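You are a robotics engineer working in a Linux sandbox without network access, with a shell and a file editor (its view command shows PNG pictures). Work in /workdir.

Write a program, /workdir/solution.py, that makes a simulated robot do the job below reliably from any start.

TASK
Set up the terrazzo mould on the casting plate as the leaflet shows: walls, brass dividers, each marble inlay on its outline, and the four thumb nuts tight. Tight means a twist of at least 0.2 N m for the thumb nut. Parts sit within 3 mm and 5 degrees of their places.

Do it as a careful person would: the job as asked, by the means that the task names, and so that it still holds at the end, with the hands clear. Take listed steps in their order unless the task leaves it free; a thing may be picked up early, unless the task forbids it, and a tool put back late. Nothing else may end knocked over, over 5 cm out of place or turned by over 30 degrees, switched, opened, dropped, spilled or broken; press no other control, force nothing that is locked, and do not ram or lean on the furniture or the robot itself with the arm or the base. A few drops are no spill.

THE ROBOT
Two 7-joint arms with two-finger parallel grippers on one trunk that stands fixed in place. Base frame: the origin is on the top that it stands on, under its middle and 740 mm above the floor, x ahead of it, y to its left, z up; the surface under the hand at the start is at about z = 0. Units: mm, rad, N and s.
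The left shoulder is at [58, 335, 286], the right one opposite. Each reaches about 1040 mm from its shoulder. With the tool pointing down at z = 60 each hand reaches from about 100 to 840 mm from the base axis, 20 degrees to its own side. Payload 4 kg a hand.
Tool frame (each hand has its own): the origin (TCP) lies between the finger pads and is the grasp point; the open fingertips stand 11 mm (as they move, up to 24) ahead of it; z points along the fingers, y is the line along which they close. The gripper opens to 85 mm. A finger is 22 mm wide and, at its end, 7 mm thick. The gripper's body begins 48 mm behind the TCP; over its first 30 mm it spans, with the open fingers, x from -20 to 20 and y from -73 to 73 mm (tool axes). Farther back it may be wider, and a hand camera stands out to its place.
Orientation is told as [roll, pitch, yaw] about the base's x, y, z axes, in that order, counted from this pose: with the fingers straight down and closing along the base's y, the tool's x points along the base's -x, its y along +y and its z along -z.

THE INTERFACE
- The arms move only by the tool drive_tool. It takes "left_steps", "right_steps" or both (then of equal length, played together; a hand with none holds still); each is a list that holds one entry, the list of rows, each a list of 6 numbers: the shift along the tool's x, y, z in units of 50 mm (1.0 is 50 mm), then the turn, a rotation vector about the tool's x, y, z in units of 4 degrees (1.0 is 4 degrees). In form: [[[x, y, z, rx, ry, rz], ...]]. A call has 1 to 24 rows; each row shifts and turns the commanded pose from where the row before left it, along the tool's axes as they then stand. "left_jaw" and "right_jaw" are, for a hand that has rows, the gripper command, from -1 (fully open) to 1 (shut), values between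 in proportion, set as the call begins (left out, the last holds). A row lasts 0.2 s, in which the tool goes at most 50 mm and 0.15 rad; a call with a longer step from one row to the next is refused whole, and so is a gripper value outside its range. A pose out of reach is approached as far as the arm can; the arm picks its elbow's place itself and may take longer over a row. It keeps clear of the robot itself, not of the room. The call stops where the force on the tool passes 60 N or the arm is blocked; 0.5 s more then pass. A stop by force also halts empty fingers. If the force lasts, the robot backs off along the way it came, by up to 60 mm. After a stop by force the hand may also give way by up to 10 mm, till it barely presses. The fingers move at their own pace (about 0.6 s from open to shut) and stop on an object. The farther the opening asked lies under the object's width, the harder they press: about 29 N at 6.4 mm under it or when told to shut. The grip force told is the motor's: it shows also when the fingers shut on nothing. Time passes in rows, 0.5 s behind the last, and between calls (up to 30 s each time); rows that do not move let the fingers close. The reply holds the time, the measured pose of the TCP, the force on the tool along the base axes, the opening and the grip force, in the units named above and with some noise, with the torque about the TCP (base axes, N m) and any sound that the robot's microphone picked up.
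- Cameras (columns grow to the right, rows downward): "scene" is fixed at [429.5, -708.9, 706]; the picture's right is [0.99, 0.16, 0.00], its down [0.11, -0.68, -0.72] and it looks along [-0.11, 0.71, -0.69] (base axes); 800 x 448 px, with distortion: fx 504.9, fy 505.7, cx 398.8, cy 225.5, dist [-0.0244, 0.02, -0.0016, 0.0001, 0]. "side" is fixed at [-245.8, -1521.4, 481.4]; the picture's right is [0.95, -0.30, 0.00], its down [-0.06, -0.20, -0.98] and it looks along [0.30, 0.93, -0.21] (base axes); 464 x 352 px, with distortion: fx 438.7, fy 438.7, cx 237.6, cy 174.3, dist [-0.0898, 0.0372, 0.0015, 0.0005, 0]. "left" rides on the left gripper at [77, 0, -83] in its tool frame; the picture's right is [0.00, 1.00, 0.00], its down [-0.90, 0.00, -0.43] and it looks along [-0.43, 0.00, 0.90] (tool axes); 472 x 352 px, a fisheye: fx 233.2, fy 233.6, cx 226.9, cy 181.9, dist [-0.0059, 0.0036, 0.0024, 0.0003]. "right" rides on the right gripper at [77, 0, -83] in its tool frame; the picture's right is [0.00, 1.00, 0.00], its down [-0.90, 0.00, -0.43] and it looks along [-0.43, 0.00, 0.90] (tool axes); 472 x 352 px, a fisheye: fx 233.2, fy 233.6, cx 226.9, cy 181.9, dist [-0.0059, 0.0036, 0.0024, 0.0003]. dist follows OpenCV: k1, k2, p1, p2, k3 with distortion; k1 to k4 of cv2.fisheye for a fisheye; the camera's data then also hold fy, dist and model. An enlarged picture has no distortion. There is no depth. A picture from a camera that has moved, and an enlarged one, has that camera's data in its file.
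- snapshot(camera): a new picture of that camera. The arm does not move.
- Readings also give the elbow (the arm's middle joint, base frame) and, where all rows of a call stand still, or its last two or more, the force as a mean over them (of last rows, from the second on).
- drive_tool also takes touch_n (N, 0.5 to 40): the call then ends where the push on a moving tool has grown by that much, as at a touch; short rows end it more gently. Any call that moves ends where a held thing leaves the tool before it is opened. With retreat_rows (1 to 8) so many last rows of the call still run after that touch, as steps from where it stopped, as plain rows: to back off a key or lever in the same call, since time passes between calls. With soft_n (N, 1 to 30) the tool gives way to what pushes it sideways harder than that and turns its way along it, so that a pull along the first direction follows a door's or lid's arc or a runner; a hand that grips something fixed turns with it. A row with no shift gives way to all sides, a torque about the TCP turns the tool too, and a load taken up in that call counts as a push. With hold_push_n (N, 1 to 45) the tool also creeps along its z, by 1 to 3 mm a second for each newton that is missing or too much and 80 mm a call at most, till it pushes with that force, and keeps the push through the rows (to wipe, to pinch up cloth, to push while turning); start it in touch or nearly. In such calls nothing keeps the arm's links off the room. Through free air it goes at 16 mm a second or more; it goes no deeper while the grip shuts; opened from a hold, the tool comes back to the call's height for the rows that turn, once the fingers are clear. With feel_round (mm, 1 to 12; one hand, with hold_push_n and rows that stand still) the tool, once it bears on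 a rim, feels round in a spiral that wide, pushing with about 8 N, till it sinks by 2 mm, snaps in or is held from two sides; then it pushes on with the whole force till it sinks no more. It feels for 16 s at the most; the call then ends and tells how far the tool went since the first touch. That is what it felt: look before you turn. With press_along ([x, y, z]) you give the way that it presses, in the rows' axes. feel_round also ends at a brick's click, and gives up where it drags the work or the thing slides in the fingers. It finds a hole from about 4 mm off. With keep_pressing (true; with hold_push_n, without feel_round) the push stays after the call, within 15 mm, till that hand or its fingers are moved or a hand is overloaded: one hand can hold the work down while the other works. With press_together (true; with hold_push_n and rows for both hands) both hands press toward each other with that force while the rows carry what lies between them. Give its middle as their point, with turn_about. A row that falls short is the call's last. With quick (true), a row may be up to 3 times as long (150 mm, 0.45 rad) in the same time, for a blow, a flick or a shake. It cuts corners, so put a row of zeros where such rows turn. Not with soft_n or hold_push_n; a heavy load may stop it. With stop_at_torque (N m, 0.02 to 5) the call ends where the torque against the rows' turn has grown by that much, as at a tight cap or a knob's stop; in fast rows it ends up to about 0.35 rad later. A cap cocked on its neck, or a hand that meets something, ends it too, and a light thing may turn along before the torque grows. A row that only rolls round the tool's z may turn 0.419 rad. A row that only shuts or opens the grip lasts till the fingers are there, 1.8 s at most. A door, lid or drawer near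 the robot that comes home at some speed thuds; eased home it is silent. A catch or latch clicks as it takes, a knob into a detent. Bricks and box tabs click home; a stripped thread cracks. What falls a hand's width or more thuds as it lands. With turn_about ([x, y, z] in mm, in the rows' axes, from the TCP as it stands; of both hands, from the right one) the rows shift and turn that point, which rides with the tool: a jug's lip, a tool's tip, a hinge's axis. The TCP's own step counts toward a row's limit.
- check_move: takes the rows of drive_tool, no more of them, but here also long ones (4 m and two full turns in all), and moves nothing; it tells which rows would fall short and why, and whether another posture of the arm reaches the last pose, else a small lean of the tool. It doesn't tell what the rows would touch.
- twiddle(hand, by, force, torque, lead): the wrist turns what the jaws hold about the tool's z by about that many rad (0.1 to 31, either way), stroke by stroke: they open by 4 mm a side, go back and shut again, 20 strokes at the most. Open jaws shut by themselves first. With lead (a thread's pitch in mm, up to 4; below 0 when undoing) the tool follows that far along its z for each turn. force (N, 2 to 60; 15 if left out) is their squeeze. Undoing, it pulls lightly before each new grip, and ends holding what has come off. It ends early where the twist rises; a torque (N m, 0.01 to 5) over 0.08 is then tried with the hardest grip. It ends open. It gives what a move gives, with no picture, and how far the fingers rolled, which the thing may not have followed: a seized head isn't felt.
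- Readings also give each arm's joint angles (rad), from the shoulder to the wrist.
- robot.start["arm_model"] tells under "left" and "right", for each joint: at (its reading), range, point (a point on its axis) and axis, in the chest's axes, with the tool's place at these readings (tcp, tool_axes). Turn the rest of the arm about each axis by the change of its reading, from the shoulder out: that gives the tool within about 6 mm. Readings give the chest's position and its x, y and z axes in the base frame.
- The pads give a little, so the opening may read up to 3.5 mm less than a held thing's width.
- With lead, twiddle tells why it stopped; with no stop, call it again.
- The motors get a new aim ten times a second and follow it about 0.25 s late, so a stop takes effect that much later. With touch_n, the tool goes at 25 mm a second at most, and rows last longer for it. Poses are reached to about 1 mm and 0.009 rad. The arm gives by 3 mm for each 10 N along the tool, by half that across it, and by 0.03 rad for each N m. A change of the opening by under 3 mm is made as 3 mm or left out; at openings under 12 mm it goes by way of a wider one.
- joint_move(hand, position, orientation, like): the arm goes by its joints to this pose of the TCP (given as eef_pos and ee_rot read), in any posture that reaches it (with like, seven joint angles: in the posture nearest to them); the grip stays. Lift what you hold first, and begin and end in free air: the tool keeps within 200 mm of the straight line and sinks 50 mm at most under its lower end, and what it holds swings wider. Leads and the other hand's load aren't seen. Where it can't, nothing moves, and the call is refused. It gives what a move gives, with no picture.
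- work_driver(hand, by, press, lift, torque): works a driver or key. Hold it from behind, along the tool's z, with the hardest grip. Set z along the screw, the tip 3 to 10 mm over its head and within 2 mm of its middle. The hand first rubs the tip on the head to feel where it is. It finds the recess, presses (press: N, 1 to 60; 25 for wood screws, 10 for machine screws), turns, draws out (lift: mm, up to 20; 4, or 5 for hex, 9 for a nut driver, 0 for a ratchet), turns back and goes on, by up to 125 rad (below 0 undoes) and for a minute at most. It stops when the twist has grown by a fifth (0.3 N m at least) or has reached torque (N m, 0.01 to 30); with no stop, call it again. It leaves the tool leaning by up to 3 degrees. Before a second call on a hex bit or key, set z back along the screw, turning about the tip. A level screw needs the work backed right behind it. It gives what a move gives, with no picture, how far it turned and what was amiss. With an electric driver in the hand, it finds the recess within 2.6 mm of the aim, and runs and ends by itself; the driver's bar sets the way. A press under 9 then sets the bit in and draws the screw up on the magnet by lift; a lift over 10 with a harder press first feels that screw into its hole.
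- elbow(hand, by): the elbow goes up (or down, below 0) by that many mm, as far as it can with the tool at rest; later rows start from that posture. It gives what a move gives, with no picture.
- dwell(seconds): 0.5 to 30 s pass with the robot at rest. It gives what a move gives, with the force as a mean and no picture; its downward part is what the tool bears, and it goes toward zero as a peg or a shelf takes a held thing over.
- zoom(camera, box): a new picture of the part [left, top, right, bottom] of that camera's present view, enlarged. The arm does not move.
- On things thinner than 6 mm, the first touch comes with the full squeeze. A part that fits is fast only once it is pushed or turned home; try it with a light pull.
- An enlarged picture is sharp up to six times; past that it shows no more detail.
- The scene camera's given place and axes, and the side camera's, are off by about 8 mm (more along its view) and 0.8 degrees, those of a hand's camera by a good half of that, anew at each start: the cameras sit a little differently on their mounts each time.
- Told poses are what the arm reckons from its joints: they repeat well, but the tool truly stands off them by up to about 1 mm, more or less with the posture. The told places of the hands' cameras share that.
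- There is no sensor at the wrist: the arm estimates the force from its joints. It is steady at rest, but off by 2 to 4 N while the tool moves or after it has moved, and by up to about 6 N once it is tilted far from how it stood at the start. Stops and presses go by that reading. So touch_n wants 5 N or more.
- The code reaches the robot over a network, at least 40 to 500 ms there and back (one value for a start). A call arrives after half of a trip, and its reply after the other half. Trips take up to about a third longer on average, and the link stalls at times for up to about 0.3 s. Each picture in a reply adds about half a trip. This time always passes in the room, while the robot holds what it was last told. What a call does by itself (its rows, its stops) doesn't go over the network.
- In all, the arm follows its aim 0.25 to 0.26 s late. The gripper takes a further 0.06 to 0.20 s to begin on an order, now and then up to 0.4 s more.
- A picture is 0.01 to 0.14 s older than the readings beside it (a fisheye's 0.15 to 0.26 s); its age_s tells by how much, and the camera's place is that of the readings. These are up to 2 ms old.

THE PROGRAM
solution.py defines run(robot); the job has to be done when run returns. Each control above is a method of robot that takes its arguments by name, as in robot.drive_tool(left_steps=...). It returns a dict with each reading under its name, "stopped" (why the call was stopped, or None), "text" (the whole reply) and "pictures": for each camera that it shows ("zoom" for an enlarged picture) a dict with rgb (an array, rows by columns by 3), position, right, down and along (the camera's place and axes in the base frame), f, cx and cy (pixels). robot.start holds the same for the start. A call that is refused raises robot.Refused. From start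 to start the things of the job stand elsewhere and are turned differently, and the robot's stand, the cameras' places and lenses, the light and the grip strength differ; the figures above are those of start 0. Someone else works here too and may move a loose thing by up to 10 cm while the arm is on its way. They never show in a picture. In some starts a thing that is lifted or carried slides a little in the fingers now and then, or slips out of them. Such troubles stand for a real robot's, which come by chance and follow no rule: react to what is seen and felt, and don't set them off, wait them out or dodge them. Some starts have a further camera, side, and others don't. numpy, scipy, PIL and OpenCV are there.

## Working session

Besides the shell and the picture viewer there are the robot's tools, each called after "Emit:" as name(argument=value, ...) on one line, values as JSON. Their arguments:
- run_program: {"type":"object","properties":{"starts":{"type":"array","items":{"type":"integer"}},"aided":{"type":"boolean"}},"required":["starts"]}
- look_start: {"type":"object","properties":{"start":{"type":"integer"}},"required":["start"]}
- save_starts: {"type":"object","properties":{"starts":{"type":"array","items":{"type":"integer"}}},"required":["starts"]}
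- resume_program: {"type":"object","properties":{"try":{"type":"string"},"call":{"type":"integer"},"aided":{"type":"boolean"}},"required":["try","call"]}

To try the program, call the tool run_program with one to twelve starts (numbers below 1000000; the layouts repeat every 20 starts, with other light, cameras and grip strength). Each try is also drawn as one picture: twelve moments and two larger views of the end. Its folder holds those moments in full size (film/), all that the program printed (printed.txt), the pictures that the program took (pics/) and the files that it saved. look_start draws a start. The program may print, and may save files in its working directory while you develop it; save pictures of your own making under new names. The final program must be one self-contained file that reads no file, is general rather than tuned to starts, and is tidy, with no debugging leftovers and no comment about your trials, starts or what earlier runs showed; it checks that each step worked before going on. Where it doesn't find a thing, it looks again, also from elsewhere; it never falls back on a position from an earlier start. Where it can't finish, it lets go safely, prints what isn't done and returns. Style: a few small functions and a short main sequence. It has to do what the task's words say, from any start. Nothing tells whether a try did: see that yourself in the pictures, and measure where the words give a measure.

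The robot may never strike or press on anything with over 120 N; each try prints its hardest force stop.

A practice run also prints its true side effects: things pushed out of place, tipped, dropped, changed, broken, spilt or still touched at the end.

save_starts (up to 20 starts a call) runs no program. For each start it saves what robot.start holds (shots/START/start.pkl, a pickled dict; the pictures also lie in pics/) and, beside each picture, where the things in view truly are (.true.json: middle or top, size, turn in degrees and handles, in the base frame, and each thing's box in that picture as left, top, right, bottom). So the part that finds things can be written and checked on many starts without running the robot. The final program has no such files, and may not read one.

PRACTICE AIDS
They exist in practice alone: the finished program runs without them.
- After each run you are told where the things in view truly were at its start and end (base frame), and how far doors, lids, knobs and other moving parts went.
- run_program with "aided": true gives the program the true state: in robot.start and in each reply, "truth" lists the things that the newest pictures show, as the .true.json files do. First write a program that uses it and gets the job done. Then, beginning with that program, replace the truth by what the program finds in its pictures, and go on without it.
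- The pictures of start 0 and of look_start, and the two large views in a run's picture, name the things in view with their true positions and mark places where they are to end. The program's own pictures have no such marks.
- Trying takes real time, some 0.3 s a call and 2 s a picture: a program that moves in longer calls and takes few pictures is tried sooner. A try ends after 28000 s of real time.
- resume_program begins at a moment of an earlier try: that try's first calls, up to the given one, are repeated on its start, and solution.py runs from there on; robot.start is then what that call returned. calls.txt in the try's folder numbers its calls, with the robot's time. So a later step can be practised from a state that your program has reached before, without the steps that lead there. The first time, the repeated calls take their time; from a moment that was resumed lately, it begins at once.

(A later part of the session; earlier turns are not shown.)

```bash
cd /workdir; cat src/1_*; cat src/2_*
```

```text
"""Sets up the terrazzo mould: walls, dividers, inlays and thumb nuts, in the leaflet's order.

Lengths are in mm. A pose is a 4 x 4 matrix in the base frame. A thing's own frame has its
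origin under its middle, x along its length and z up.
"""
import contextlib
import functools
import heapq
import itertools
from dataclasses import dataclass, field, replace

import cv2
import numpy as np
from scipy import ndimage, optimize
from scipy.spatial.transform import Rotation

PI = np.pi
DOWN = np.diag([1.0, -1.0, -1.0, 1.0])


class Trouble(Exception):
    """A step didn't go as planned; `lost` is a thing that is no longer where it was."""

    def __init__(self, what, lost=None):
        super().__init__(what)
        self.lost = lost


# ---------------------------------------------------------------- geometry

def frame(x=0.0, y=0.0, z=0.0, yaw=0.0):
    c, s = np.cos(yaw), np.sin(yaw)
    return np.array([[c, -s, 0, x], [s, c, 0, y], [0, 0, 1, z], [0, 0, 0, 1.0]])


def motion(twist):
    """The pose for a shift and a rotation vector."""
    pose = frame(*twist[:3])
    pose[:3, :3] = Rotation.from_rotvec(twist[3:]).as_matrix()
    return pose


def turn(axis, angle):
    return motion(np.eye(6)[3 + axis] * angle)


def raised(pose, height):
    return frame(z=height) @ pose


def between(a, b):
    """The shift and rotation vector from pose a to pose b, in a's axes."""
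    step = inverse(a) @ b
    return np.r_[step[:3, 3], Rotation.from_matrix(step[:3, :3]).as_rotvec()]


def inverse(pose):
    return np.linalg.inv(pose)


def apply(pose, points):
    return np.asarray(points, float) @ pose[:3, :3].T + pose[:3, 3]


def heading(pose):
    return np.arctan2(pose[1, 0], pose[0, 0])


def wrap(angle, period=2 * PI):
    return (angle + period / 2) % period - period / 2


def norm(vectors):
    return np.linalg.norm(vectors, axis=-1)


def unit(vectors):
    return vectors / np.maximum(norm(vectors), 1e-9)[..., None]


def grid(*axes):
    return np.stack(np.meshgrid(*axes, indexing="ij"), -1).reshape(-1, len(axes))


# ---------------------------------------------------------------- solids

@dataclass
class Solid:
    """A box with its middle at pose; its upright edges are rounded with radius `corner`."""
    pose: np.ndarray
    half: np.ndarray
    corner: float = 0.0

    def moved(self, pose):
        return Solid(pose @ self.pose, self.half, self.corner)

    def distance(self, points):
        out = np.abs(apply(inverse(self.pose), points)) - self.half
        flat = out[..., :2] + self.corner
        side = norm(np.maximum(flat, 0)) + np.minimum(flat.max(-1), 0) - self.corner
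        both = np.stack([side, out[..., 2]], -1)
        return norm(np.maximum(both, 0)) + np.minimum(both.max(-1), 0)

    def hides(self, points, eye):
        start = apply(inverse(self.pose), eye)
        ray = apply(inverse(self.pose), points) - start + 1e-9
        a, b = (-self.half - start) / ray, (self.half - start) / ray
        enter, leave = np.minimum(a, b).max(-1), np.maximum(a, b).min(-1)
        return (enter < leave) & (enter > 0) & (enter < 1 - 1.5 / norm(ray))

    def skin(self, spacing):
        """Points all over the surface."""
        points = grid(*[np.linspace(-h, h, int(2 * h / spacing) + 2) for h in self.half])
        points = points[(np.abs(points) > self.half - 1e-6).any(1)]
        core = np.clip(points[:, :2], self.corner - self.half[:2], self.half[:2] - self.corner)
        bulge = points[:, :2] - core
        points[:, :2] = core + unit(bulge) * np.minimum(norm(bulge), self.corner)[:, None]
        return apply(self.pose, points)


def box(xs, ys, zs, corner=0.0):
    ends = np.array([xs, ys, zs], float)
    return Solid(frame(*ends.mean(1)), np.abs(ends[:, 1] - ends[:, 0]) / 2, corner)


def post(radius, bottom, top, x=0.0, y=0.0):
    return box((x - radius, x + radius), (y - radius, y + radius), (bottom, top), radius)


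def clearance(points, solids):
    """The least distance from any of the points to any of the solids, up to 40."""
    points = np.ascontiguousarray(points.reshape(-1, 3).T)
    low, high, least = points.min(1), points.max(1), 40.0
    for solid in solids:
        middle, extent = solid.pose[:3, 3], np.abs(solid.pose[:3, :3]) @ solid.half + max(least, 0)
        if (middle + extent > low).all() and (middle - extent < high).all():
            near = (np.abs(points - middle[:, None]) < extent[:, None]).all(0)
            least = solid.distance(points[:, near].T).min(initial=least)
    return least


def tip_reach(gap):
    """How far the fingertips stand ahead of the TCP at this opening."""
    return 11 + 0.93 * (np.sqrt(57.1 ** 2 - (gap / 2 - 4.9) ** 2) - 43)


def hand_solids(gap):
    """The fingers with their links, the gripper's body and its cameras, in the tool frame."""
    tip, solids = tip_reach(gap), []
    for side in (1, -1):
        for width, inner, outer, zs in ((11, 0, 7, (tip - 39, tip)), (8, 7, 13, (tip - 39, tip - 7)),
                                        (18, 4, 18, (-55, tip - 40)), (13, 18, 33, (-55, tip - 42)),
                                        (13, 33, max(34, 56 - gap / 2), (-55, tip - 54))):
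            solids.append(box((-width, width), side * (gap / 2 + np.array([inner, outer])), zs))
    return solids + [box((-20, 20), (-73, 73), (-92, -56)), box((-52, 38), (-42, 42), (-120, -80), 25),
                     box((58, 98), (-18, 18), (-118, -78)), box((35, 78), (-46, 46), (-170, -130)),
                     post(44, -310, -120)]


# ---------------------------------------------------------------- what the things look like

def ngon(sides, radius, x=0.0, y=0.0):
    angles = np.arange(sides) * 2 * PI / sides
    return np.c_[x + radius * np.cos(angles), y + radius * np.sin(angles)]


def oblong(length, width, slots=(), depth=0.0):
    """An outline, anticlockwise, with slots (middle, width) cut into its +y side."""
    x, y = length / 2, width / 2
    corners = [(-x, y), (-x, -y), (x, -y), (x, y)]
    for middle, wide in sorted(slots, reverse=True):
        a, b = middle + wide / 2, middle - wide / 2
        corners += [(a, y), (a, y - depth), (b, y - depth), (b, y)]
    return np.array(corners, float)


def edge(a, b, faces=((0, 0, 1), (0, 0, 1)), style=0, spacing=2.5):
    """Samples along an edge, a row each: point, direction, the two faces' normals and the style.

    Style 0 is a step in colour, 1 a printed line, 2 an edge that shows only in silhouette.
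    """
    a, b = np.array(a, float), np.array(b, float)
    count = max(1, int(norm(b - a) / spacing))
    shares = (np.arange(count) + 1.0) / (count + 1)
    return np.array([np.r_[a + (b - a) * t, unit(b - a), faces[0], faces[1], style] for t in shares])


def moved_edges(pose, edges):
    vectors = [edges[:, k:k + 3] @ pose[:3, :3].T for k in (3, 6, 9)]
    return np.column_stack([apply(pose, edges[:, :3]), *vectors, edges[:, 12]])


def sides_of(outline):
    for a, b in zip(outline, np.roll(outline, -1, 0)):
        yield a, b, np.r_[unit(b - a)[::-1] * [1, -1], 0]


def marks(outline, z, style=0, up=1):
    faces = [(0, 0, up)] * 2
    return np.vstack([edge([*a, z], [*b, z], faces, style) for a, b, _ in sides_of(outline)])


def prism(outline, bottom, top, spacing=2.5):
    sides, rows = list(sides_of(outline)), []
    for (a, b, out), (_, _, before) in zip(sides, sides[-1:] + sides):
        fine = spacing if norm(b - a) > 15 or len(outline) > 28 else 1.2
        rows += [edge([*a, top], [*b, top], [out, (0, 0, 1)], 0, fine),
                 edge([*a, bottom], [*b, bottom], [out, (0, 0, -1)], 0, 2 * fine),
                 edge([*a, bottom], [*a, top], [out, before], 2, 3)]
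    return np.vstack(rows)


def notches(places, half_width, ys, z, up=1):
    return np.vstack([edge((x + side * half_width, ys[0], z), (x + side * half_width, ys[1], z), [(0, 0, up)] * 2, 0, 0.7)
                      for x in places for side in (1, -1)])


@dataclass(eq=False)
class Kind:
    name: str
    colour: str
    outline: np.ndarray          # of the top face
    height: float
    symmetry: int                # turns about z that leave it alike; 0 for a round thing
    count: int
    edges: np.ndarray = None
    solids: list = None
    core: tuple = ()             # solids that hide some of its own edges
    righted: "Kind" = None       # of a fallen thing: how it stands after the next quarter turn
    rest: np.ndarray = field(default_factory=frame)  # the upright part's frame in this one's

    def __post_init__(self):
        self.half = np.r_[self.outline.max(0), self.height / 2]
        self.small = self.half[0] < 20
        self.top = np.c_[grid(np.linspace(-0.8, 0.8, 9), [-0.4, 0, 0.4]) * self.half[:2], np.full(27, self.height)]
        if self.edges is None:
            self.edges = prism(self.outline * (1 - 0.3 / self.half[1]), 0.3, self.height - 0.3)
        if self.solids is None:
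            corner = {0: self.half[0], 6: 11}.get(self.symmetry, 0)
            self.solids = [Solid(frame(z=self.height / 2), self.half, corner)]

    @property
    def part(self):
        return self.righted.part if self.righted else self

    @property
    def turns(self):
        """The turns about z that leave it alike."""
        count = self.symmetry or 24
        return [frame(yaw=2 * PI * k / count) for k in range(count)]

    def skin(self):
        return self.solids[0].skin(6)

    def gripped(self):
        """The kind with more weight on its cross edges, which alone tell how it lies along the fingers."""
        across = (np.abs(self.edges[:, 4]) > 0.9) | self.small
        return replace(self, edges=np.vstack([self.edges[~across][::3], *[self.edges[across]] * 3]))

    def moved(self, pose):
        return replace(self, edges=moved_edges(pose, self.edges), core=[solid.moved(pose) for solid in self.core])


def side_wall():
    outline = oblong(306, 24, [(x, 6) for x in (-58, 0, 58)] + [(-121, 13.4), (121, 13.4)], 5)
    holes = [marks(ngon(20, 4.5, x), z, up=up) for x in (-139, 139) for z, up in ((28, 1), (0, -1))]
    lips = [notches((-58, 0, 58), 1.9, (7, 12), 25.5), notches((-121, 121), 5.5, (7, 12), 25.5)]
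    return Kind("side wall", "white", outline, 28, 1, 2, np.vstack([prism(outline, 0, 28, 4), *holes, *lips]),
                core=[box((-130, 130), (-10, 6.5), (1, 27.5))])


def end_wall():
    """A wall whose slotted side is bevelled at the top, beside the slot and at both ends."""
    bottom = oblong(122.6, 9.6, [(0, 3.8)], 3.8)
    half = np.array([(61.2, -4.8), (61.2, 1), (60.1, 1), (60.1, 4.8), (3.1, 4.8), (3.1, 1)])
    top = np.vstack([half, half[::-1] * [-1, 1]])
    rows = [edges[np.abs(edges[:, 2] - z) < span] for edges, z, span in
            ((prism(top, 0, 27.7), 27.7, 0.1), (prism(bottom, 0.2, 25.7), 0, 25.6))]
    return Kind("end wall", "orange", oblong(123, 10, [(0, 6)], 4), 28, 1, 2, np.vstack([*rows, notches([0], 1.9, (1, 5), 25.5)]),
                core=[box((-30, 30), (-3, 0.5), (1, 27))])


def divider(name, length, count, top_notches=()):
    """A strip with bevelled lower corners; the parts between top notches are bevelled above too."""
    x = length / 2
    top = [(x, 22), (x - 1.2, 24)] if top_notches else [(x, 24)]
    top += [(middle + dx, z) for middle in top_notches for dx, z in ((3.1, 24), (1.9, 22), (-1.9, 22), (-3.1, 24)) if middle + dx > 0]
    half = np.array([(x - 1.2, 0), (x, 2), *top])
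    sides = list(sides_of(np.vstack([half, half[::-1] * [-1, 1]])))
    rows = []
    for (a, b, out), (_, _, before) in zip(sides, sides[-1:] + sides):
        rows += [edge([*a, z], [*b, z], [out, (0, 0, np.sign(z))]) for z in (-1.6, 1.6) if norm(b - a) > 5]
        rows += [edge([*a, -1.5], [*a, 1.5], [out, before], 0, 0.7)]
    return Kind(name, "brass", oblong(length, 3), 24, 2, count, moved_edges(turn(0, PI / 2), np.vstack(rows)))


def nut():
    edges = np.vstack([prism(ngon(32, 13.75), 7, 18.1), marks(ngon(24, 4.35), 18.1)])
    return Kind("thumb nut", "brass", ngon(32, 14), 19, 0, 4, edges, core=[post(9.5, 7.5, 17.5)])


def fallen(kind, tip, symmetry, righted=None, more_edges=()):
    """The kind as it lies on the bench after tipping over by this turn."""
    edges = np.vstack([kind.edges, *more_edges])
    if kind.symmetry:
        edges[:, 12] = 0
    points = apply(tip, edges[:, :3])
    low, size = points.min(0), np.ptp(points, axis=0)
    rest = frame(*-low - size * [0.5, 0.5, 0]) @ tip
    outline = oblong(*size[:2]) if symmetry else kind.outline
    return Kind(kind.name, kind.colour, outline, size[2], symmetry, kind.count, moved_edges(rest, edges),
                core=[solid.moved(rest) for solid in kind.core], righted=righted or kind, rest=rest)


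@functools.cache
def lies_of(kind):
    """The ways in which a dropped part can come to rest other than upright."""
    if kind is NUT:
        collar = [prism(ngon(32, 8.2), -0.7, 7), marks(ngon(24, 4.35), -0.7, up=-1)]
        on_rim, leaning = [fallen(kind, turn(1, np.radians(angle)), 1, None, collar) for angle in (90, 58.5)]
        return [on_rim, leaning, fallen(kind, turn(1, PI), 0, on_rim, collar)]
    if kind in INLAYS:
        return [] if kind is RED else [fallen(kind, turn(1, PI / 2) @ turn(2, PI / 6), 2)]
    if kind in DIVIDERS:
        cuts = notches((-58, 0, 58), 1.9, (12, 22), 1.5) if kind is LONG_DIVIDER else notches([0, 0], 1.9, (2, 12), 1.5)
        face = np.vstack([cuts, edge((-kind.half[0], 2, 1.5), (kind.half[0], 2, 1.5))])
        return [fallen(kind, turn(0, -PI / 2), 1, None, [moved_edges(turn(0, PI / 2), face)])]
    return [fallen(kind, turn(0, side * PI / 2), 1) for side in (1, -1)]


def plate():
    lines = [marks(shape, 0, style=1) for shape in PLATE_MARKS]
    tips = [marks(ngon(16, 3.35, x, y), STUD) for x, y in STUDS]
    solids = [box((-165, 165), (-100, 100), (-PLATE_TOP, 0))] + [post(4, 0, STUD, x, y) for x, y in STUDS]
    return Kind("plate", "white", oblong(330, 200), 0, 2, 1, np.vstack(lines + tips), solids)


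def leaflet():
    """A sheet on a stand; its frame lies under the middle of the foot edge, with y to the back."""
    lean = frame(z=2) @ turn(0, np.radians(60))
    corners = apply(lean, [(-212, 304, 0), (-212, 0, 0), (212, 0, 0), (212, 304, 0)])
    edges = np.vstack([edge(a, b, [lean[:3, 2]] * 2, spacing=6) for a, b in zip(corners, corners[1:])])
    solids = [box((-214, 214), (0, 306), (-8, 0)).moved(lean), box((-214, 214), (0, 200), (0, 4)),
              box((-214, 214), (40, 152), (0, 65)), box((-214, 214), (90, 152), (0, 150))]
    return Kind("leaflet", "white", oblong(424, 4), 2, 1, 1, edges, solids)


PLATE_TOP, STUD, RACK_TOP = 15.0, 41.3, 18.0
STUDS = [(x, y) for y in (70, -70) for x in (139, -139)]
SIDE_WALL, END_WALL, NUT = side_wall(), end_wall(), nut()
LONG_DIVIDER, SHORT_DIVIDER = divider("long divider", 238, 1, (58, 0)), divider("short divider", 123, 3)
BLACK = Kind("black hexagon inlay", "black", ngon(6, 15), 24, 6, 2)
BLUE = Kind("blue round inlay", "blue", ngon(32, 13), 24, 0, 2)
RED = Kind("red square inlay", "red", oblong(24, 24), 24, 4, 2)
GREEN = Kind("green round inlay", "green", ngon(32, 13), 24, 0, 2)
WALLS, DIVIDERS, INLAYS = [SIDE_WALL, END_WALL], [LONG_DIVIDER, SHORT_DIVIDER], [BLACK, BLUE, RED, GREEN]

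# The leaflet's plan in the plate's frame: x runs to the reader's right, y away from the reader.
HALF_TURNS = (frame(), frame(yaw=PI))
INLAY_PLACES = [(kind, half @ frame(x, 29, 0, PI / 4 * (kind is RED)))
                for kind, x in zip(INLAYS, (-87, -29, 29, 87)) for half in HALF_TURNS]
STEPS = [[(SIDE_WALL, half @ frame(y=-70)) for half in HALF_TURNS],
         [(END_WALL, half @ frame(x=121, yaw=PI / 2)) for half in HALF_TURNS],
         [(LONG_DIVIDER, frame())],
         [(SHORT_DIVIDER, frame(x=x, yaw=PI / 2)) for x in (-58, 0, 58)],
         INLAY_PLACES,
         [(NUT, frame(x, y, 28)) for x, y in STUDS]]
PLACES = sum(STEPS, [])
PARTS = [*WALLS, *DIVIDERS, *INLAYS, NUT]

PLATE_MARKS = [{BLACK: ngon(6, 17.05), RED: ngon(4, 18.9)}.get(kind, ngon(32, 14.95)) + pose[:2, 3] for kind, pose in INLAY_PLACES]
PLATE, LEAFLET = plate(), leaflet()
JAR = Kind("jar", "black", ngon(32, 37), 95, 0, 1)
RACK = Kind("rack", "green", oblong(160, 109), 6, 2, 1,
            np.vstack([marks(oblong(160, 109), 6)] + [marks(oblong(160, 18) + (0, y), RACK_TOP) for y in (-45, 45)]),
            [box((-80, 80), (-55, 55), (0, 6))] + [box((-80, 80), (y - 9, y + 9), (0, RACK_TOP)) for y in (-45, 45)])
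BACK = Kind("wall of the room", "white", oblong(1200, 2), 0, 1, 1, edge((-650, 0, 0), (600, 0, 0), spacing=6),
            [box((-1500, 1500), (0, 200), (0, 1500))])
TABLE = box((-2000, 2000), (-2000, 2000), (-100, 0))
TRUNK = [post(49, 0, 60), box((-130, 62), (-32, 32), (0, 120)),
         box((-22, 22), (-22, 22), (0, 900)).moved(frame(z=100) @ turn(1, -0.24))]


@dataclass(eq=False)
class Thing:
    kind: Kind
    pose: np.ndarray
    score: float = 1.0

    @property
    def solids(self):
        return [solid.moved(self.pose) for solid in self.kind.solids]

    @property
    def lengthwise(self):
        return (self.pose @ self.kind.rest)[:3, 0]


def solids_of(things):
    return [solid for thing in things for solid in thing.solids]
```

```bash
cd /workdir; cat src/3_*; cat src/4_*
```

```text
# ---------------------------------------------------------------- pictures and fitting

SCATTER = np.random.default_rng(0).uniform(-1, 1, (100, 60, 6)) * np.linspace(0, 1, 60)[:, None] ** 0.3


@dataclass
class Camera:
    """What is known of a hand's camera: its pose in the tool frame, and its colour cast."""
    mount: np.ndarray
    balance: np.ndarray = field(default_factory=lambda: np.ones(3))


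def told_pose(picture):
    pose = np.eye(4)
    pose[:3] = np.c_[picture["right"], picture["down"], picture["along"], picture["position"]]
    return pose


class View:
    """An enlarged picture, with the solids of the hand that stand in its way."""

    def __init__(self, picture, camera, tool, gap):
        self.camera, self.tool, self.hand = camera, tool, [solid.moved(tool) for solid in hand_solids(gap)]
        self.focal, self.centre = picture["f"], np.array([picture["cx"], picture["cy"]])
        rgb = picture["rgb"].astype(np.float32)
        self.rgb = cv2.GaussianBlur(rgb * (170 / np.percentile(rgb.mean(2), 70)), (0, 0), 0.9)
        self.size = np.array(rgb.shape[1::-1])
        self.maps = None

    @property
    def pose(self):
        return self.tool @ self.camera.mount

    def pixels(self, points):
        local = apply(inverse(self.pose), points)
        return local[..., :2] / np.maximum(local[..., 2:], 1.0) * self.focal + self.centre

    def sees(self, points, solids=()):
        pixels = self.pixels(points)
        seen = ((pixels > 3) & (pixels < self.size - 4)).all(-1)
        for solid in [*self.hand, *solids]:
            seen[seen] = ~solid.hides(points[seen], self.pose[:3, 3])
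        return seen

    def sample(self, pixels, image=None):
        pixels = pixels.astype(np.float32)
        return cv2.remap(self.rgb if image is None else image, pixels[..., 0], pixels[..., 1], cv2.INTER_CUBIC,
                         borderMode=cv2.BORDER_REPLICATE)

    def edge_maps(self):
        """How much each pixel looks like a step, in eight directions, and like a dark line."""
        if self.maps is None:
            gy, gx = np.gradient(self.rgb, axis=(0, 1))
            steps = np.array([norm(gx * np.cos(a) + gy * np.sin(a)) for a in np.arange(8) * PI / 8], np.float32)
            steps = np.maximum(steps - 0.7 * np.roll(steps, 4, 0), 0)
            line = cv2.morphologyEx(self.rgb.mean(2), cv2.MORPH_BLACKHAT, np.ones((9, 9), np.uint8))
            self.maps = np.array([cv2.GaussianBlur(m / (m + 12), (0, 0), 1.0) for m in [*steps, line]])
        return self.maps


class Trace:
    """A model's edges as they should lie in one view, and how they move with the model."""

    def __init__(self, view, edges, pose, solids):
        eye = apply(inverse(pose), view.pose[:3, 3])
        ray = unit(eye - edges[:, :3])
        first, second = (ray * edges[:, 6:9]).sum(1), (ray * edges[:, 9:12]).sum(1)
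        facing = np.where(edges[:, 12] == 2, first * second < 0, np.maximum(first, second) > 0.12)
        edges = edges[facing & (norm(np.cross(ray, edges[:, 3:6])) > 0.2)]
        edges = edges[view.sees(apply(pose, edges[:, :3]), solids)]
        self.view, self.points, self.line = view, edges[:, :3], edges[:, 12] == 1
        self.pixels = self.project(pose)
        self.normal = unit(view.pixels(apply(pose, self.points + edges[:, 3:6] * 0.1)) - self.pixels)[:, ::-1] * [1, -1]
        self.flow = np.stack([(self.project(pose @ motion(d * 1e-4)) - self.pixels) * 1e4 for d in np.eye(6)], -1)

    def project(self, pose):
        return self.view.pixels(apply(pose, self.points))

    def rate(self, twists, stride):
        """The edge strength under the model for each of many trial motions."""
        maps, pick = self.view.edge_maps(), slice(None, None, stride)
        direction = np.round(np.arctan2(self.normal[pick, 1], self.normal[pick, 0]) * 8 / PI).astype(int) % 8
        layer = np.where(self.line[pick], 8, direction)[:, None]
        u, v = [np.clip(self.pixels[pick, k, None] + self.flow[pick, k] @ twists.T + 0.5, 0, self.view.size[k] - 1).astype(np.int32)
                for k in (0, 1)]
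        return maps[layer, v, u].sum(0)

    def peaks(self):
        """Across each sample: where the picture has edges (in pixels) and how clear they are."""
        offsets = np.arange(-6, 6.1, 0.5)
        across = self.pixels[:, None] + offsets[:, None] * self.normal[:, None]
        along = self.normal[:, None, ::-1] * [1, -1]
        colours = np.mean([self.view.sample(across + k * along) for k in (-1, 0, 1)], 0)
        grey = colours.mean(2)
        step = norm(colours[:, 2:] - colours[:, :-2])[:, 2:-2]
        dark = grey[:, 6:] + grey[:, :-6] - 2 * grey[:, 3:-3]
        response = np.where(self.line[:, None], dark, step)
        a, b, c = response[:, :-2], response[:, 1:-1], response[:, 2:]
        is_peak = (b > a) & (b >= c) & (b > 0)
        where = offsets[4:-4] + 0.25 * (a - c) / np.where(is_peak, a - 2 * b + c, np.inf)
        return where, np.where(is_peak, b ** 2 / (b ** 2 + 7.0 ** 2), 0)


def traces_of(views, kind, pose, solids):
    solids = [*solids, *(solid.moved(pose) for solid in kind.core)]
    traces = [Trace(view, kind.edges, pose, solids) for view in views]
    return [trace for trace in traces if len(trace.points) >= 6]


def search(traces, slack):
    """The best motion within the slack, from a grid; a coarse grid is refined round its best nodes."""
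    speed = np.percentile(norm(np.vstack([t.flow for t in traces]).transpose(0, 2, 1)), 80, axis=0) + 1e-6
    pitch = 2.0
    while np.prod(2 * (slack * speed // pitch) + 1) > 25000:
        pitch *= 1.1
    twists = grid(*[np.arange(-n, n + 1) * pitch / s for n, s in zip(slack * speed // pitch, speed)])
    stride = sum(len(t.points) for t in traces) // 250 + 1
    while True:
        rating = sum(trace.rate(twists, stride) for trace in traces) * (1 - 0.02 * ((twists / (slack + 1e-9)) ** 2).sum(1))
        if pitch < 3:
            return twists[np.argmax(rating)]
        pitch /= 1.4
        twists = np.clip(twists[np.argsort(-rating)[:100], None] + SCATTER * pitch / speed, -slack, slack).reshape(-1, 6)


def refine(traces, slack, strayed, widths):
    """The motion that draws the model onto the nearest edges, and each sample's support."""
    slope = np.vstack([(t.flow * t.normal[..., None]).sum(1) for t in traces])
    where, clear = [np.vstack(part) for part in zip(*[t.peaks() for t in traces])]
    blur = np.maximum(1, 0.33 * norm(slope[:, :3]))[:, None]     # bevels widen an edge that is seen from close by
    prior, twist = 12 / (slack + 1e-7) ** 2, np.zeros(6)
    for width in widths:
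        match = clear * np.exp(-0.5 * ((where - (slope @ twist)[:, None]) / (width * blur)) ** 2)
        share = match / (match.sum(1, keepdims=True) + 0.3)
        twist = np.linalg.solve(slope.T @ (slope * share.sum(1)[:, None]) + np.diag(prior * 0.1),
                                slope.T @ (share * where).sum(1) - prior * 0.1 * strayed)
    return twist, (clear * (np.abs(where - (slope @ twist)[:, None]) < 1.2 * blur)).max(1)


def fit(views, kind, guess, slack, solids=()):
    """The thing of this kind near the guess; slack bounds its shift and turn in its own axes.

    Its score is the share of its visible edges that the pictures bear out.
    """
    slack = np.array(slack, float) * [1, 1, 1, 1, 1, kind.symmetry > 0]
    traces = traces_of(views, kind, guess, solids)
    if not traces:
        return Thing(kind, guess, 0.0)
    pose, support = guess @ motion(search(traces, slack)), [0.0]
    for widths in ((2, 1.7, 1.4, 1.2), (1.2, 1, 0.8, 0.8)):
        traces = traces_of(views, kind, pose, solids)
        if traces:
            twist, support = refine(traces, slack, between(guess, pose), widths)
            pose = pose @ motion(twist)
    return Thing(kind, pose, np.sum(support) / (len(support) + 4))


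def best(things):
    """The thing with the highest score; its score is 0 if there is none."""
    return max(things, key=lambda thing: thing.score, default=Thing(None, frame(), 0.0))


# ---------------------------------------------------------------- finding things on the bench

HUES = {"green": (138, 25, 0.05), "blue": (-117, 25, 0.04), "red": (16, 13, 0.13), "orange": (46, 9, 0.42), "brass": (75, 12, 0.38)}
SURE = 0.5                       # the score from which a fit is believed
CELL = 1.5                       # mm to a pixel of a plan view
BENCH = grid(np.arange(-120, 800, CELL), np.arange(-700, 700, CELL)).reshape(-1, int(1400 / CELL) + 1, 2)


def plan_view(views, picture_of, z, solids=(), backdrop=()):
    """The mean of the views' pictures, laid on the level plane at height z.

    It leaves out what the solids hide and what is seen against the backdrop's solids.
    """
    points = np.dstack([BENCH, np.full(BENCH.shape[:2], z)])
    total, count = np.zeros((2, *BENCH.shape[:2]), np.float32)
    for view in views:
        few, eye = points[1::3, 1::3], view.pose[:3, 3]
        seen = view.sees(few, solids) & view.sees(eye + (few - eye) * eye[2] / (eye[2] - z), backdrop)
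        seen = cv2.resize(seen.astype(np.float32), BENCH.shape[1::-1]) > 0.5
        total += seen * view.sample(view.pixels(points), picture_of(view))
        count += seen
    return total / (count + 0.05)


def stencil(shapes, yaw, draw):
    """The shapes, turned by yaw and drawn on the plan view's grid, with a sum of one."""
    reach = int(max(norm(shape).max() for shape in shapes) / CELL) + 8
    canvas = np.zeros((2 * reach + 1, 2 * reach + 1), np.uint8)
    turned = [(shape @ frame(yaw=yaw)[:2, :2].T / CELL + reach)[:, ::-1] for shape in shapes]
    draw(canvas, [np.round(shape * 16).astype(np.int32) for shape in turned])
    return canvas.astype(np.float32) / canvas.sum()


def filled(canvas, shapes):
    cv2.fillPoly(canvas, shapes, 255, cv2.LINE_AA, 4)


def outlined(canvas, shapes):
    cv2.polylines(canvas, shapes, True, 255, 1, cv2.LINE_AA, 4)


def best_matches(plans, shapes, yaws, draw, apart):
    """The poses at which the shapes stand out most from their surroundings; `plans` maps heights to plan views."""
    window, = ndimage.find_objects((sum(plans.values()) > 0).astype(int)) or [np.s_[:1, :1]]
    cells = BENCH[window]
    top, height, top_yaw = np.zeros((3, *cells.shape[:2]), np.float32)
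    for yaw in yaws:
        inside = stencil(shapes, yaw, draw)
        around = (cv2.dilate(inside, np.ones((11, 11))) > 0) & (cv2.dilate(inside, np.ones((3, 3))) == 0)
        for z, plan in plans.items():
            match = cv2.filter2D(plan[window], -1, inside - 0.8 * around.astype(np.float32) / around.sum(), borderType=cv2.BORDER_CONSTANT)
            height[match > top], top_yaw[match > top] = z, yaw
            top = np.maximum(top, match)
    peaks = np.argwhere((top == ndimage.maximum_filter(top, int(apart / CELL))) & (top > 0.25 * top.max()))
    peaks = sorted(map(tuple, peaks), key=lambda at: -top[at])
    return [frame(*cells[at], height[at], top_yaw[at]) for at in peaks[:40]]


def find_plate(views):
    plan = cv2.GaussianBlur(plan_view(views, lambda view: view.edge_maps()[8], PLATE_TOP), (0, 0), 1.5)
    guesses = best_matches({PLATE_TOP: plan}, PLATE_MARKS, np.radians(np.arange(-180, 0, 3)), outlined, 40)[:3]
    plate = best(fit([view], PLATE, guess, [12, 12, 12, 0, 0, 0.05]) for guess in guesses for view in views)
    if plate.score < SURE:
        raise Trouble("the casting plate isn't seen")
    return frame(*plate.pose[:2, 3], PLATE_TOP, heading(plate.pose))


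def calibrate(camera, views, guess):
    """Learns the camera's true mount and colour cast from views of the plate; gives the plate's pose."""
    points, sightings, greys = np.c_[grid([-100, -35, 35, 100], [-45, 0, 45]), np.zeros(12)], [], []
    for view in views:
        plate = fit([view], PLATE, guess, [20, 20, 22, 0.025, 0.025, 0.04])
        spots = apply(plate.pose, points)
        if plate.score > SURE and view.sees(spots).any():
            sightings.append((view, view.pixels(spots)))
            greys.append(np.median(view.sample(view.pixels(spots[view.sees(spots)])[None])[0], 0))
    if len(sightings) < 4:
        raise Trouble("the plate's outlines aren't seen")

    def misfit(unknowns):
        camera.mount = told @ motion(unknowns[:6])
        spots = apply(guess @ frame(*unknowns[6:8], 0, unknowns[8]), points)
        return np.r_[np.concatenate([(view.pixels(spots) - seen).ravel() for view, seen in sightings]), unknowns[3:6] * 100]

    told = camera.mount
    unknowns = optimize.least_squares(misfit, np.zeros(9), loss="soft_l1", f_scale=2, x_scale="jac").x
    grey = np.median(unit(np.array(greys)), 0)
    camera.mount, camera.balance = told @ motion(unknowns[:6]), grey.mean() / grey
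    return guess @ frame(*unknowns[6:8], 0, unknowns[8])


def likeness(rgb, colour):
    """How much white-balanced pixels look like the colour, from 0 to 1."""
    logs = np.log(np.maximum(rgb, 0) + 8)
    u, v, light = logs[..., 0] - logs[..., 1], logs[..., 1] - logs[..., 2], logs.mean(-1)
    strength = np.hypot(u, v)
    if colour in ("white", "black"):
        return ramp(strength, 0.19, 0.1) * (ramp(light, 5.05, 5.3) if colour == "white" else ramp(light, 5.35, 5.15))
    hue, spread, faint = HUES[colour]
    off = np.abs(wrap(np.degrees(np.arctan2(v, u)) - hue, 360))
    glare = 0.8 * ramp(light, 5.28, 5.4) * (colour == "brass")
    return np.maximum(ramp(off, spread + 8, spread) * ramp(strength, faint, 1.4 * faint + 0.03), glare)


def ramp(values, zero, one):
    return np.clip((values - zero) / (one - zero), 0, 1).astype(np.float32)


def colour_share(views, thing, solids):
    """The share of the thing that shows its colour: of its top or, as that may glare, of its body."""
    kind, shares = thing.kind, []
    for points in (apply(thing.pose, kind.top), apply(thing.pose, kind.top * [1, 1, 0.2])):
        seen = [(view, view.pixels(points[view.sees(points, solids)])) for view in views]
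        hits = [likeness(view.sample(pixels[None])[0] * view.camera.balance, kind.colour) for view, pixels in seen if len(pixels)]
        shares.append(np.concatenate([np.zeros(6), *hits]).mean())
    return max(shares)


def share_in_view(views, thing, solids):
    points = apply(thing.pose, thing.kind.top * [1.2, 1, 1])
    return np.any([view.sees(points, solids) for view in views], 0).mean()


def wholeness(views, thing, solids):
    """A factor for the score of a thing that is seen only in part."""
    return min(1, share_in_view(views, thing, solids) / 0.85)


def examine(views, kind, guess, slack, solids, colourless=0.0):
    """Fits the thing near the guess; a wrong colour scales its score down to `colourless`."""
    thing = fit(views, kind, guess, slack, solids)
    thing.score *= np.clip(colour_share(views, thing, solids) / 0.5, colourless, 1)
    return thing


def seen_off(views, thing, solids, least):
    """How far off its pose the views have a part, 1.7 degrees counting as a mm; infinite if they don't show it."""
    slack = [5, 5, 0, 0, 0, 0.15] if thing.kind.small else [1, 1.5, 0, 0, 0, 0.01]    # the slots hold a long part
    seen = fit(views, thing.kind, thing.pose, slack, solids)
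    error = between(thing.pose, seen.pose)
    return max(norm(error[:2]), np.degrees(abs(error[5])) / 1.7) if seen.score > least else np.inf


def sits_at(thing, pose):
    """Whether a part that was found anew has this pose, as far as its fit can tell."""
    bounds = [1.5, 1.5, 2.5, 0.07, 0.07, 0.05 if thing.kind.symmetry else PI] if thing.kind.small else [7, 2.5, 2.5, 0.1, 0.025, 0.025]
    return (np.abs(between(pose, thing.pose)) < bounds).all()


def room_round(thing, solids):
    return clearance(apply(thing.pose, np.vstack([thing.kind.top, (0, 0, 2)])), solids)


def can_stand(thing, solids):
    """Whether something bears the thing there, and nothing else takes up its room."""
    borne = thing.pose[2, 3] < 1 or clearance(apply(thing.pose, thing.kind.top * [1, 1, 0]), solids) < 1
    return borne and room_round(thing, solids) > -2.5 and clearance(apply(thing.pose, [0, 0, 5]), solids) > -4


def colour_plan(views, kind, z, solids, backdrop):
    return plan_view(views, lambda view: likeness(view.rgb * view.camera.balance, kind.colour), z, solids, backdrop)


def yaws_of(kind):
    return np.arange(0, PI / max(1, kind.symmetry // 2), min(3 / kind.half[0], 0.2)) if kind.symmetry else [0]


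def spins_of(kind, step):
    """Turns about z, this far apart, that change how the kind looks."""
    return [frame(yaw=spin) for spin in np.arange(0, 2 * PI / (kind.symmetry or 24) - 0.01, step)]


def find(views, kind, floor, solids):
    """The things of the kind that may stand level at this height, clear of the solids."""
    slack = [4 + kind.half[0] / 10, 6 if kind.small else 13, 0, 0, 0, 7 / kind.half[0]]
    plan = colour_plan(views, kind, floor + kind.height - 2, solids, solids if kind.part in INLAYS and not floor else ())
    guesses = best_matches({floor: plan}, [kind.outline], yaws_of(kind), filled, 36)
    guesses = [guess for guess in guesses if can_stand(Thing(kind, guess), solids)][:kind.count + (3 if kind.righted else 7)]
    spins = spins_of(kind, PI / 4 if kind.righted and kind.small else PI)
    found = [examine(views, kind, guess @ spin, slack, solids) for guess in guesses for spin in spins]
    return [replace(thing, score=thing.score * wholeness(views, thing, solids)) for thing in found if room_round(thing, solids) > -0.5]


def fit_leaning(views, kind, guess, slack, solids):
    """Fits a thing that may lean. The guess and the result are poses of its middle."""
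    middle = frame(z=kind.half[2])
    seen = fit(views, kind.moved(inverse(middle)), guess, slack, solids)
    return Thing(kind, seen.pose, seen.score * wholeness(views, Thing(kind, seen.pose @ inverse(middle)), solids))


def lean_at(views, kind, spots, solids):
    """The best fit near the spots: first by the thing's long edges, then along its length."""
    tilt, length = min(0.42, 20 / kind.half[0]), kind.half[0]
    slack = np.array([5 + length / 10, 7, 8, 0.42, tilt, tilt / 2 + 0.2 * kind.small])
    rolls = (0,) if kind.righted or kind.small else (0, 0.8, -0.8)
    thing = best(fit_leaning(views, kind, spot @ turn(0, roll), slack, solids) for spot in spots for roll in rolls)
    slides = [0] if kind.small or thing.score < 0.3 else np.linspace(-0.9, 0.9, 7) * length
    thing = best(fit_leaning(views, kind.gripped, thing.pose @ frame(slide), slack * [1.2, 0.2, 0.2, 0.2, 0.1, 0.1], solids)
                 for slide in slides)
    thing = fit_leaning(views, kind, thing.pose, slack / 3, solids)
    thing = Thing(kind, thing.pose @ frame(z=-kind.half[2]), thing.score * (0.95 - 0.15 * np.arccos(min(1, thing.pose[2, 2]))))
    return replace(thing, score=thing.score * min(1, colour_share(views, thing, solids) / 0.5))


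def room_along(thing, solids):
    """The clearance of most of the thing's middle line."""
    line = apply(thing.pose, grid(np.linspace(-0.8, 0.8, 9), [0], [1]) * thing.kind.half)
    return np.median([clearance(point, solids) for point in line])


def find_leaning(views, part, solids, backdrop):
    """The ways in which the part may lie on or against the solids; this takes views from several sides."""
    plans = {z: colour_plan(views, part, z + 6 * part.small, solids, backdrop) for z in range(10, 75, 10)}
    shape, yaws = (ngon(16, 13), [0]) if part.small else (oblong(2 * part.half[0], 20), yaws_of(part))
    spots = best_matches(plans, [shape], yaws, filled, 36)[:3]
    found = [lean_at(views, kind, [spot @ spin for spot in spots], solids)
             for kind in [part] + lies_of(part) for spin in spins_of(kind, 0.7 if kind.small else PI) if spots]
    return [thing for thing in found if room_along(thing, solids) > -1]


def find_furniture(views, plate, solids):
    """The leaflet and the room's wall, which stand behind the plate, the rack and the jar."""
    guesses = [plate @ frame(x, y, -PLATE_TOP) for x in (-150, -50, 50, 150) for y in (130, 160, 190, 220)]
    leaflet = best(fit(views, LEAFLET, guess, [55, 17, 0, 0, 0, 0.1]) for guess in guesses)
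    things = [leaflet, fit(views, BACK, plate @ frame(0, 380, -PLATE_TOP), [0, 40, 0, 0, 0, 0.01], leaflet.solids)]
    for kind in (RACK, JAR):
        found = find(views, kind, 0, [*solids, *solids_of(things)])
        things += heapq.nlargest(1, [thing for thing in found if thing.score > 0.25], key=lambda thing: thing.score)
    return things
```

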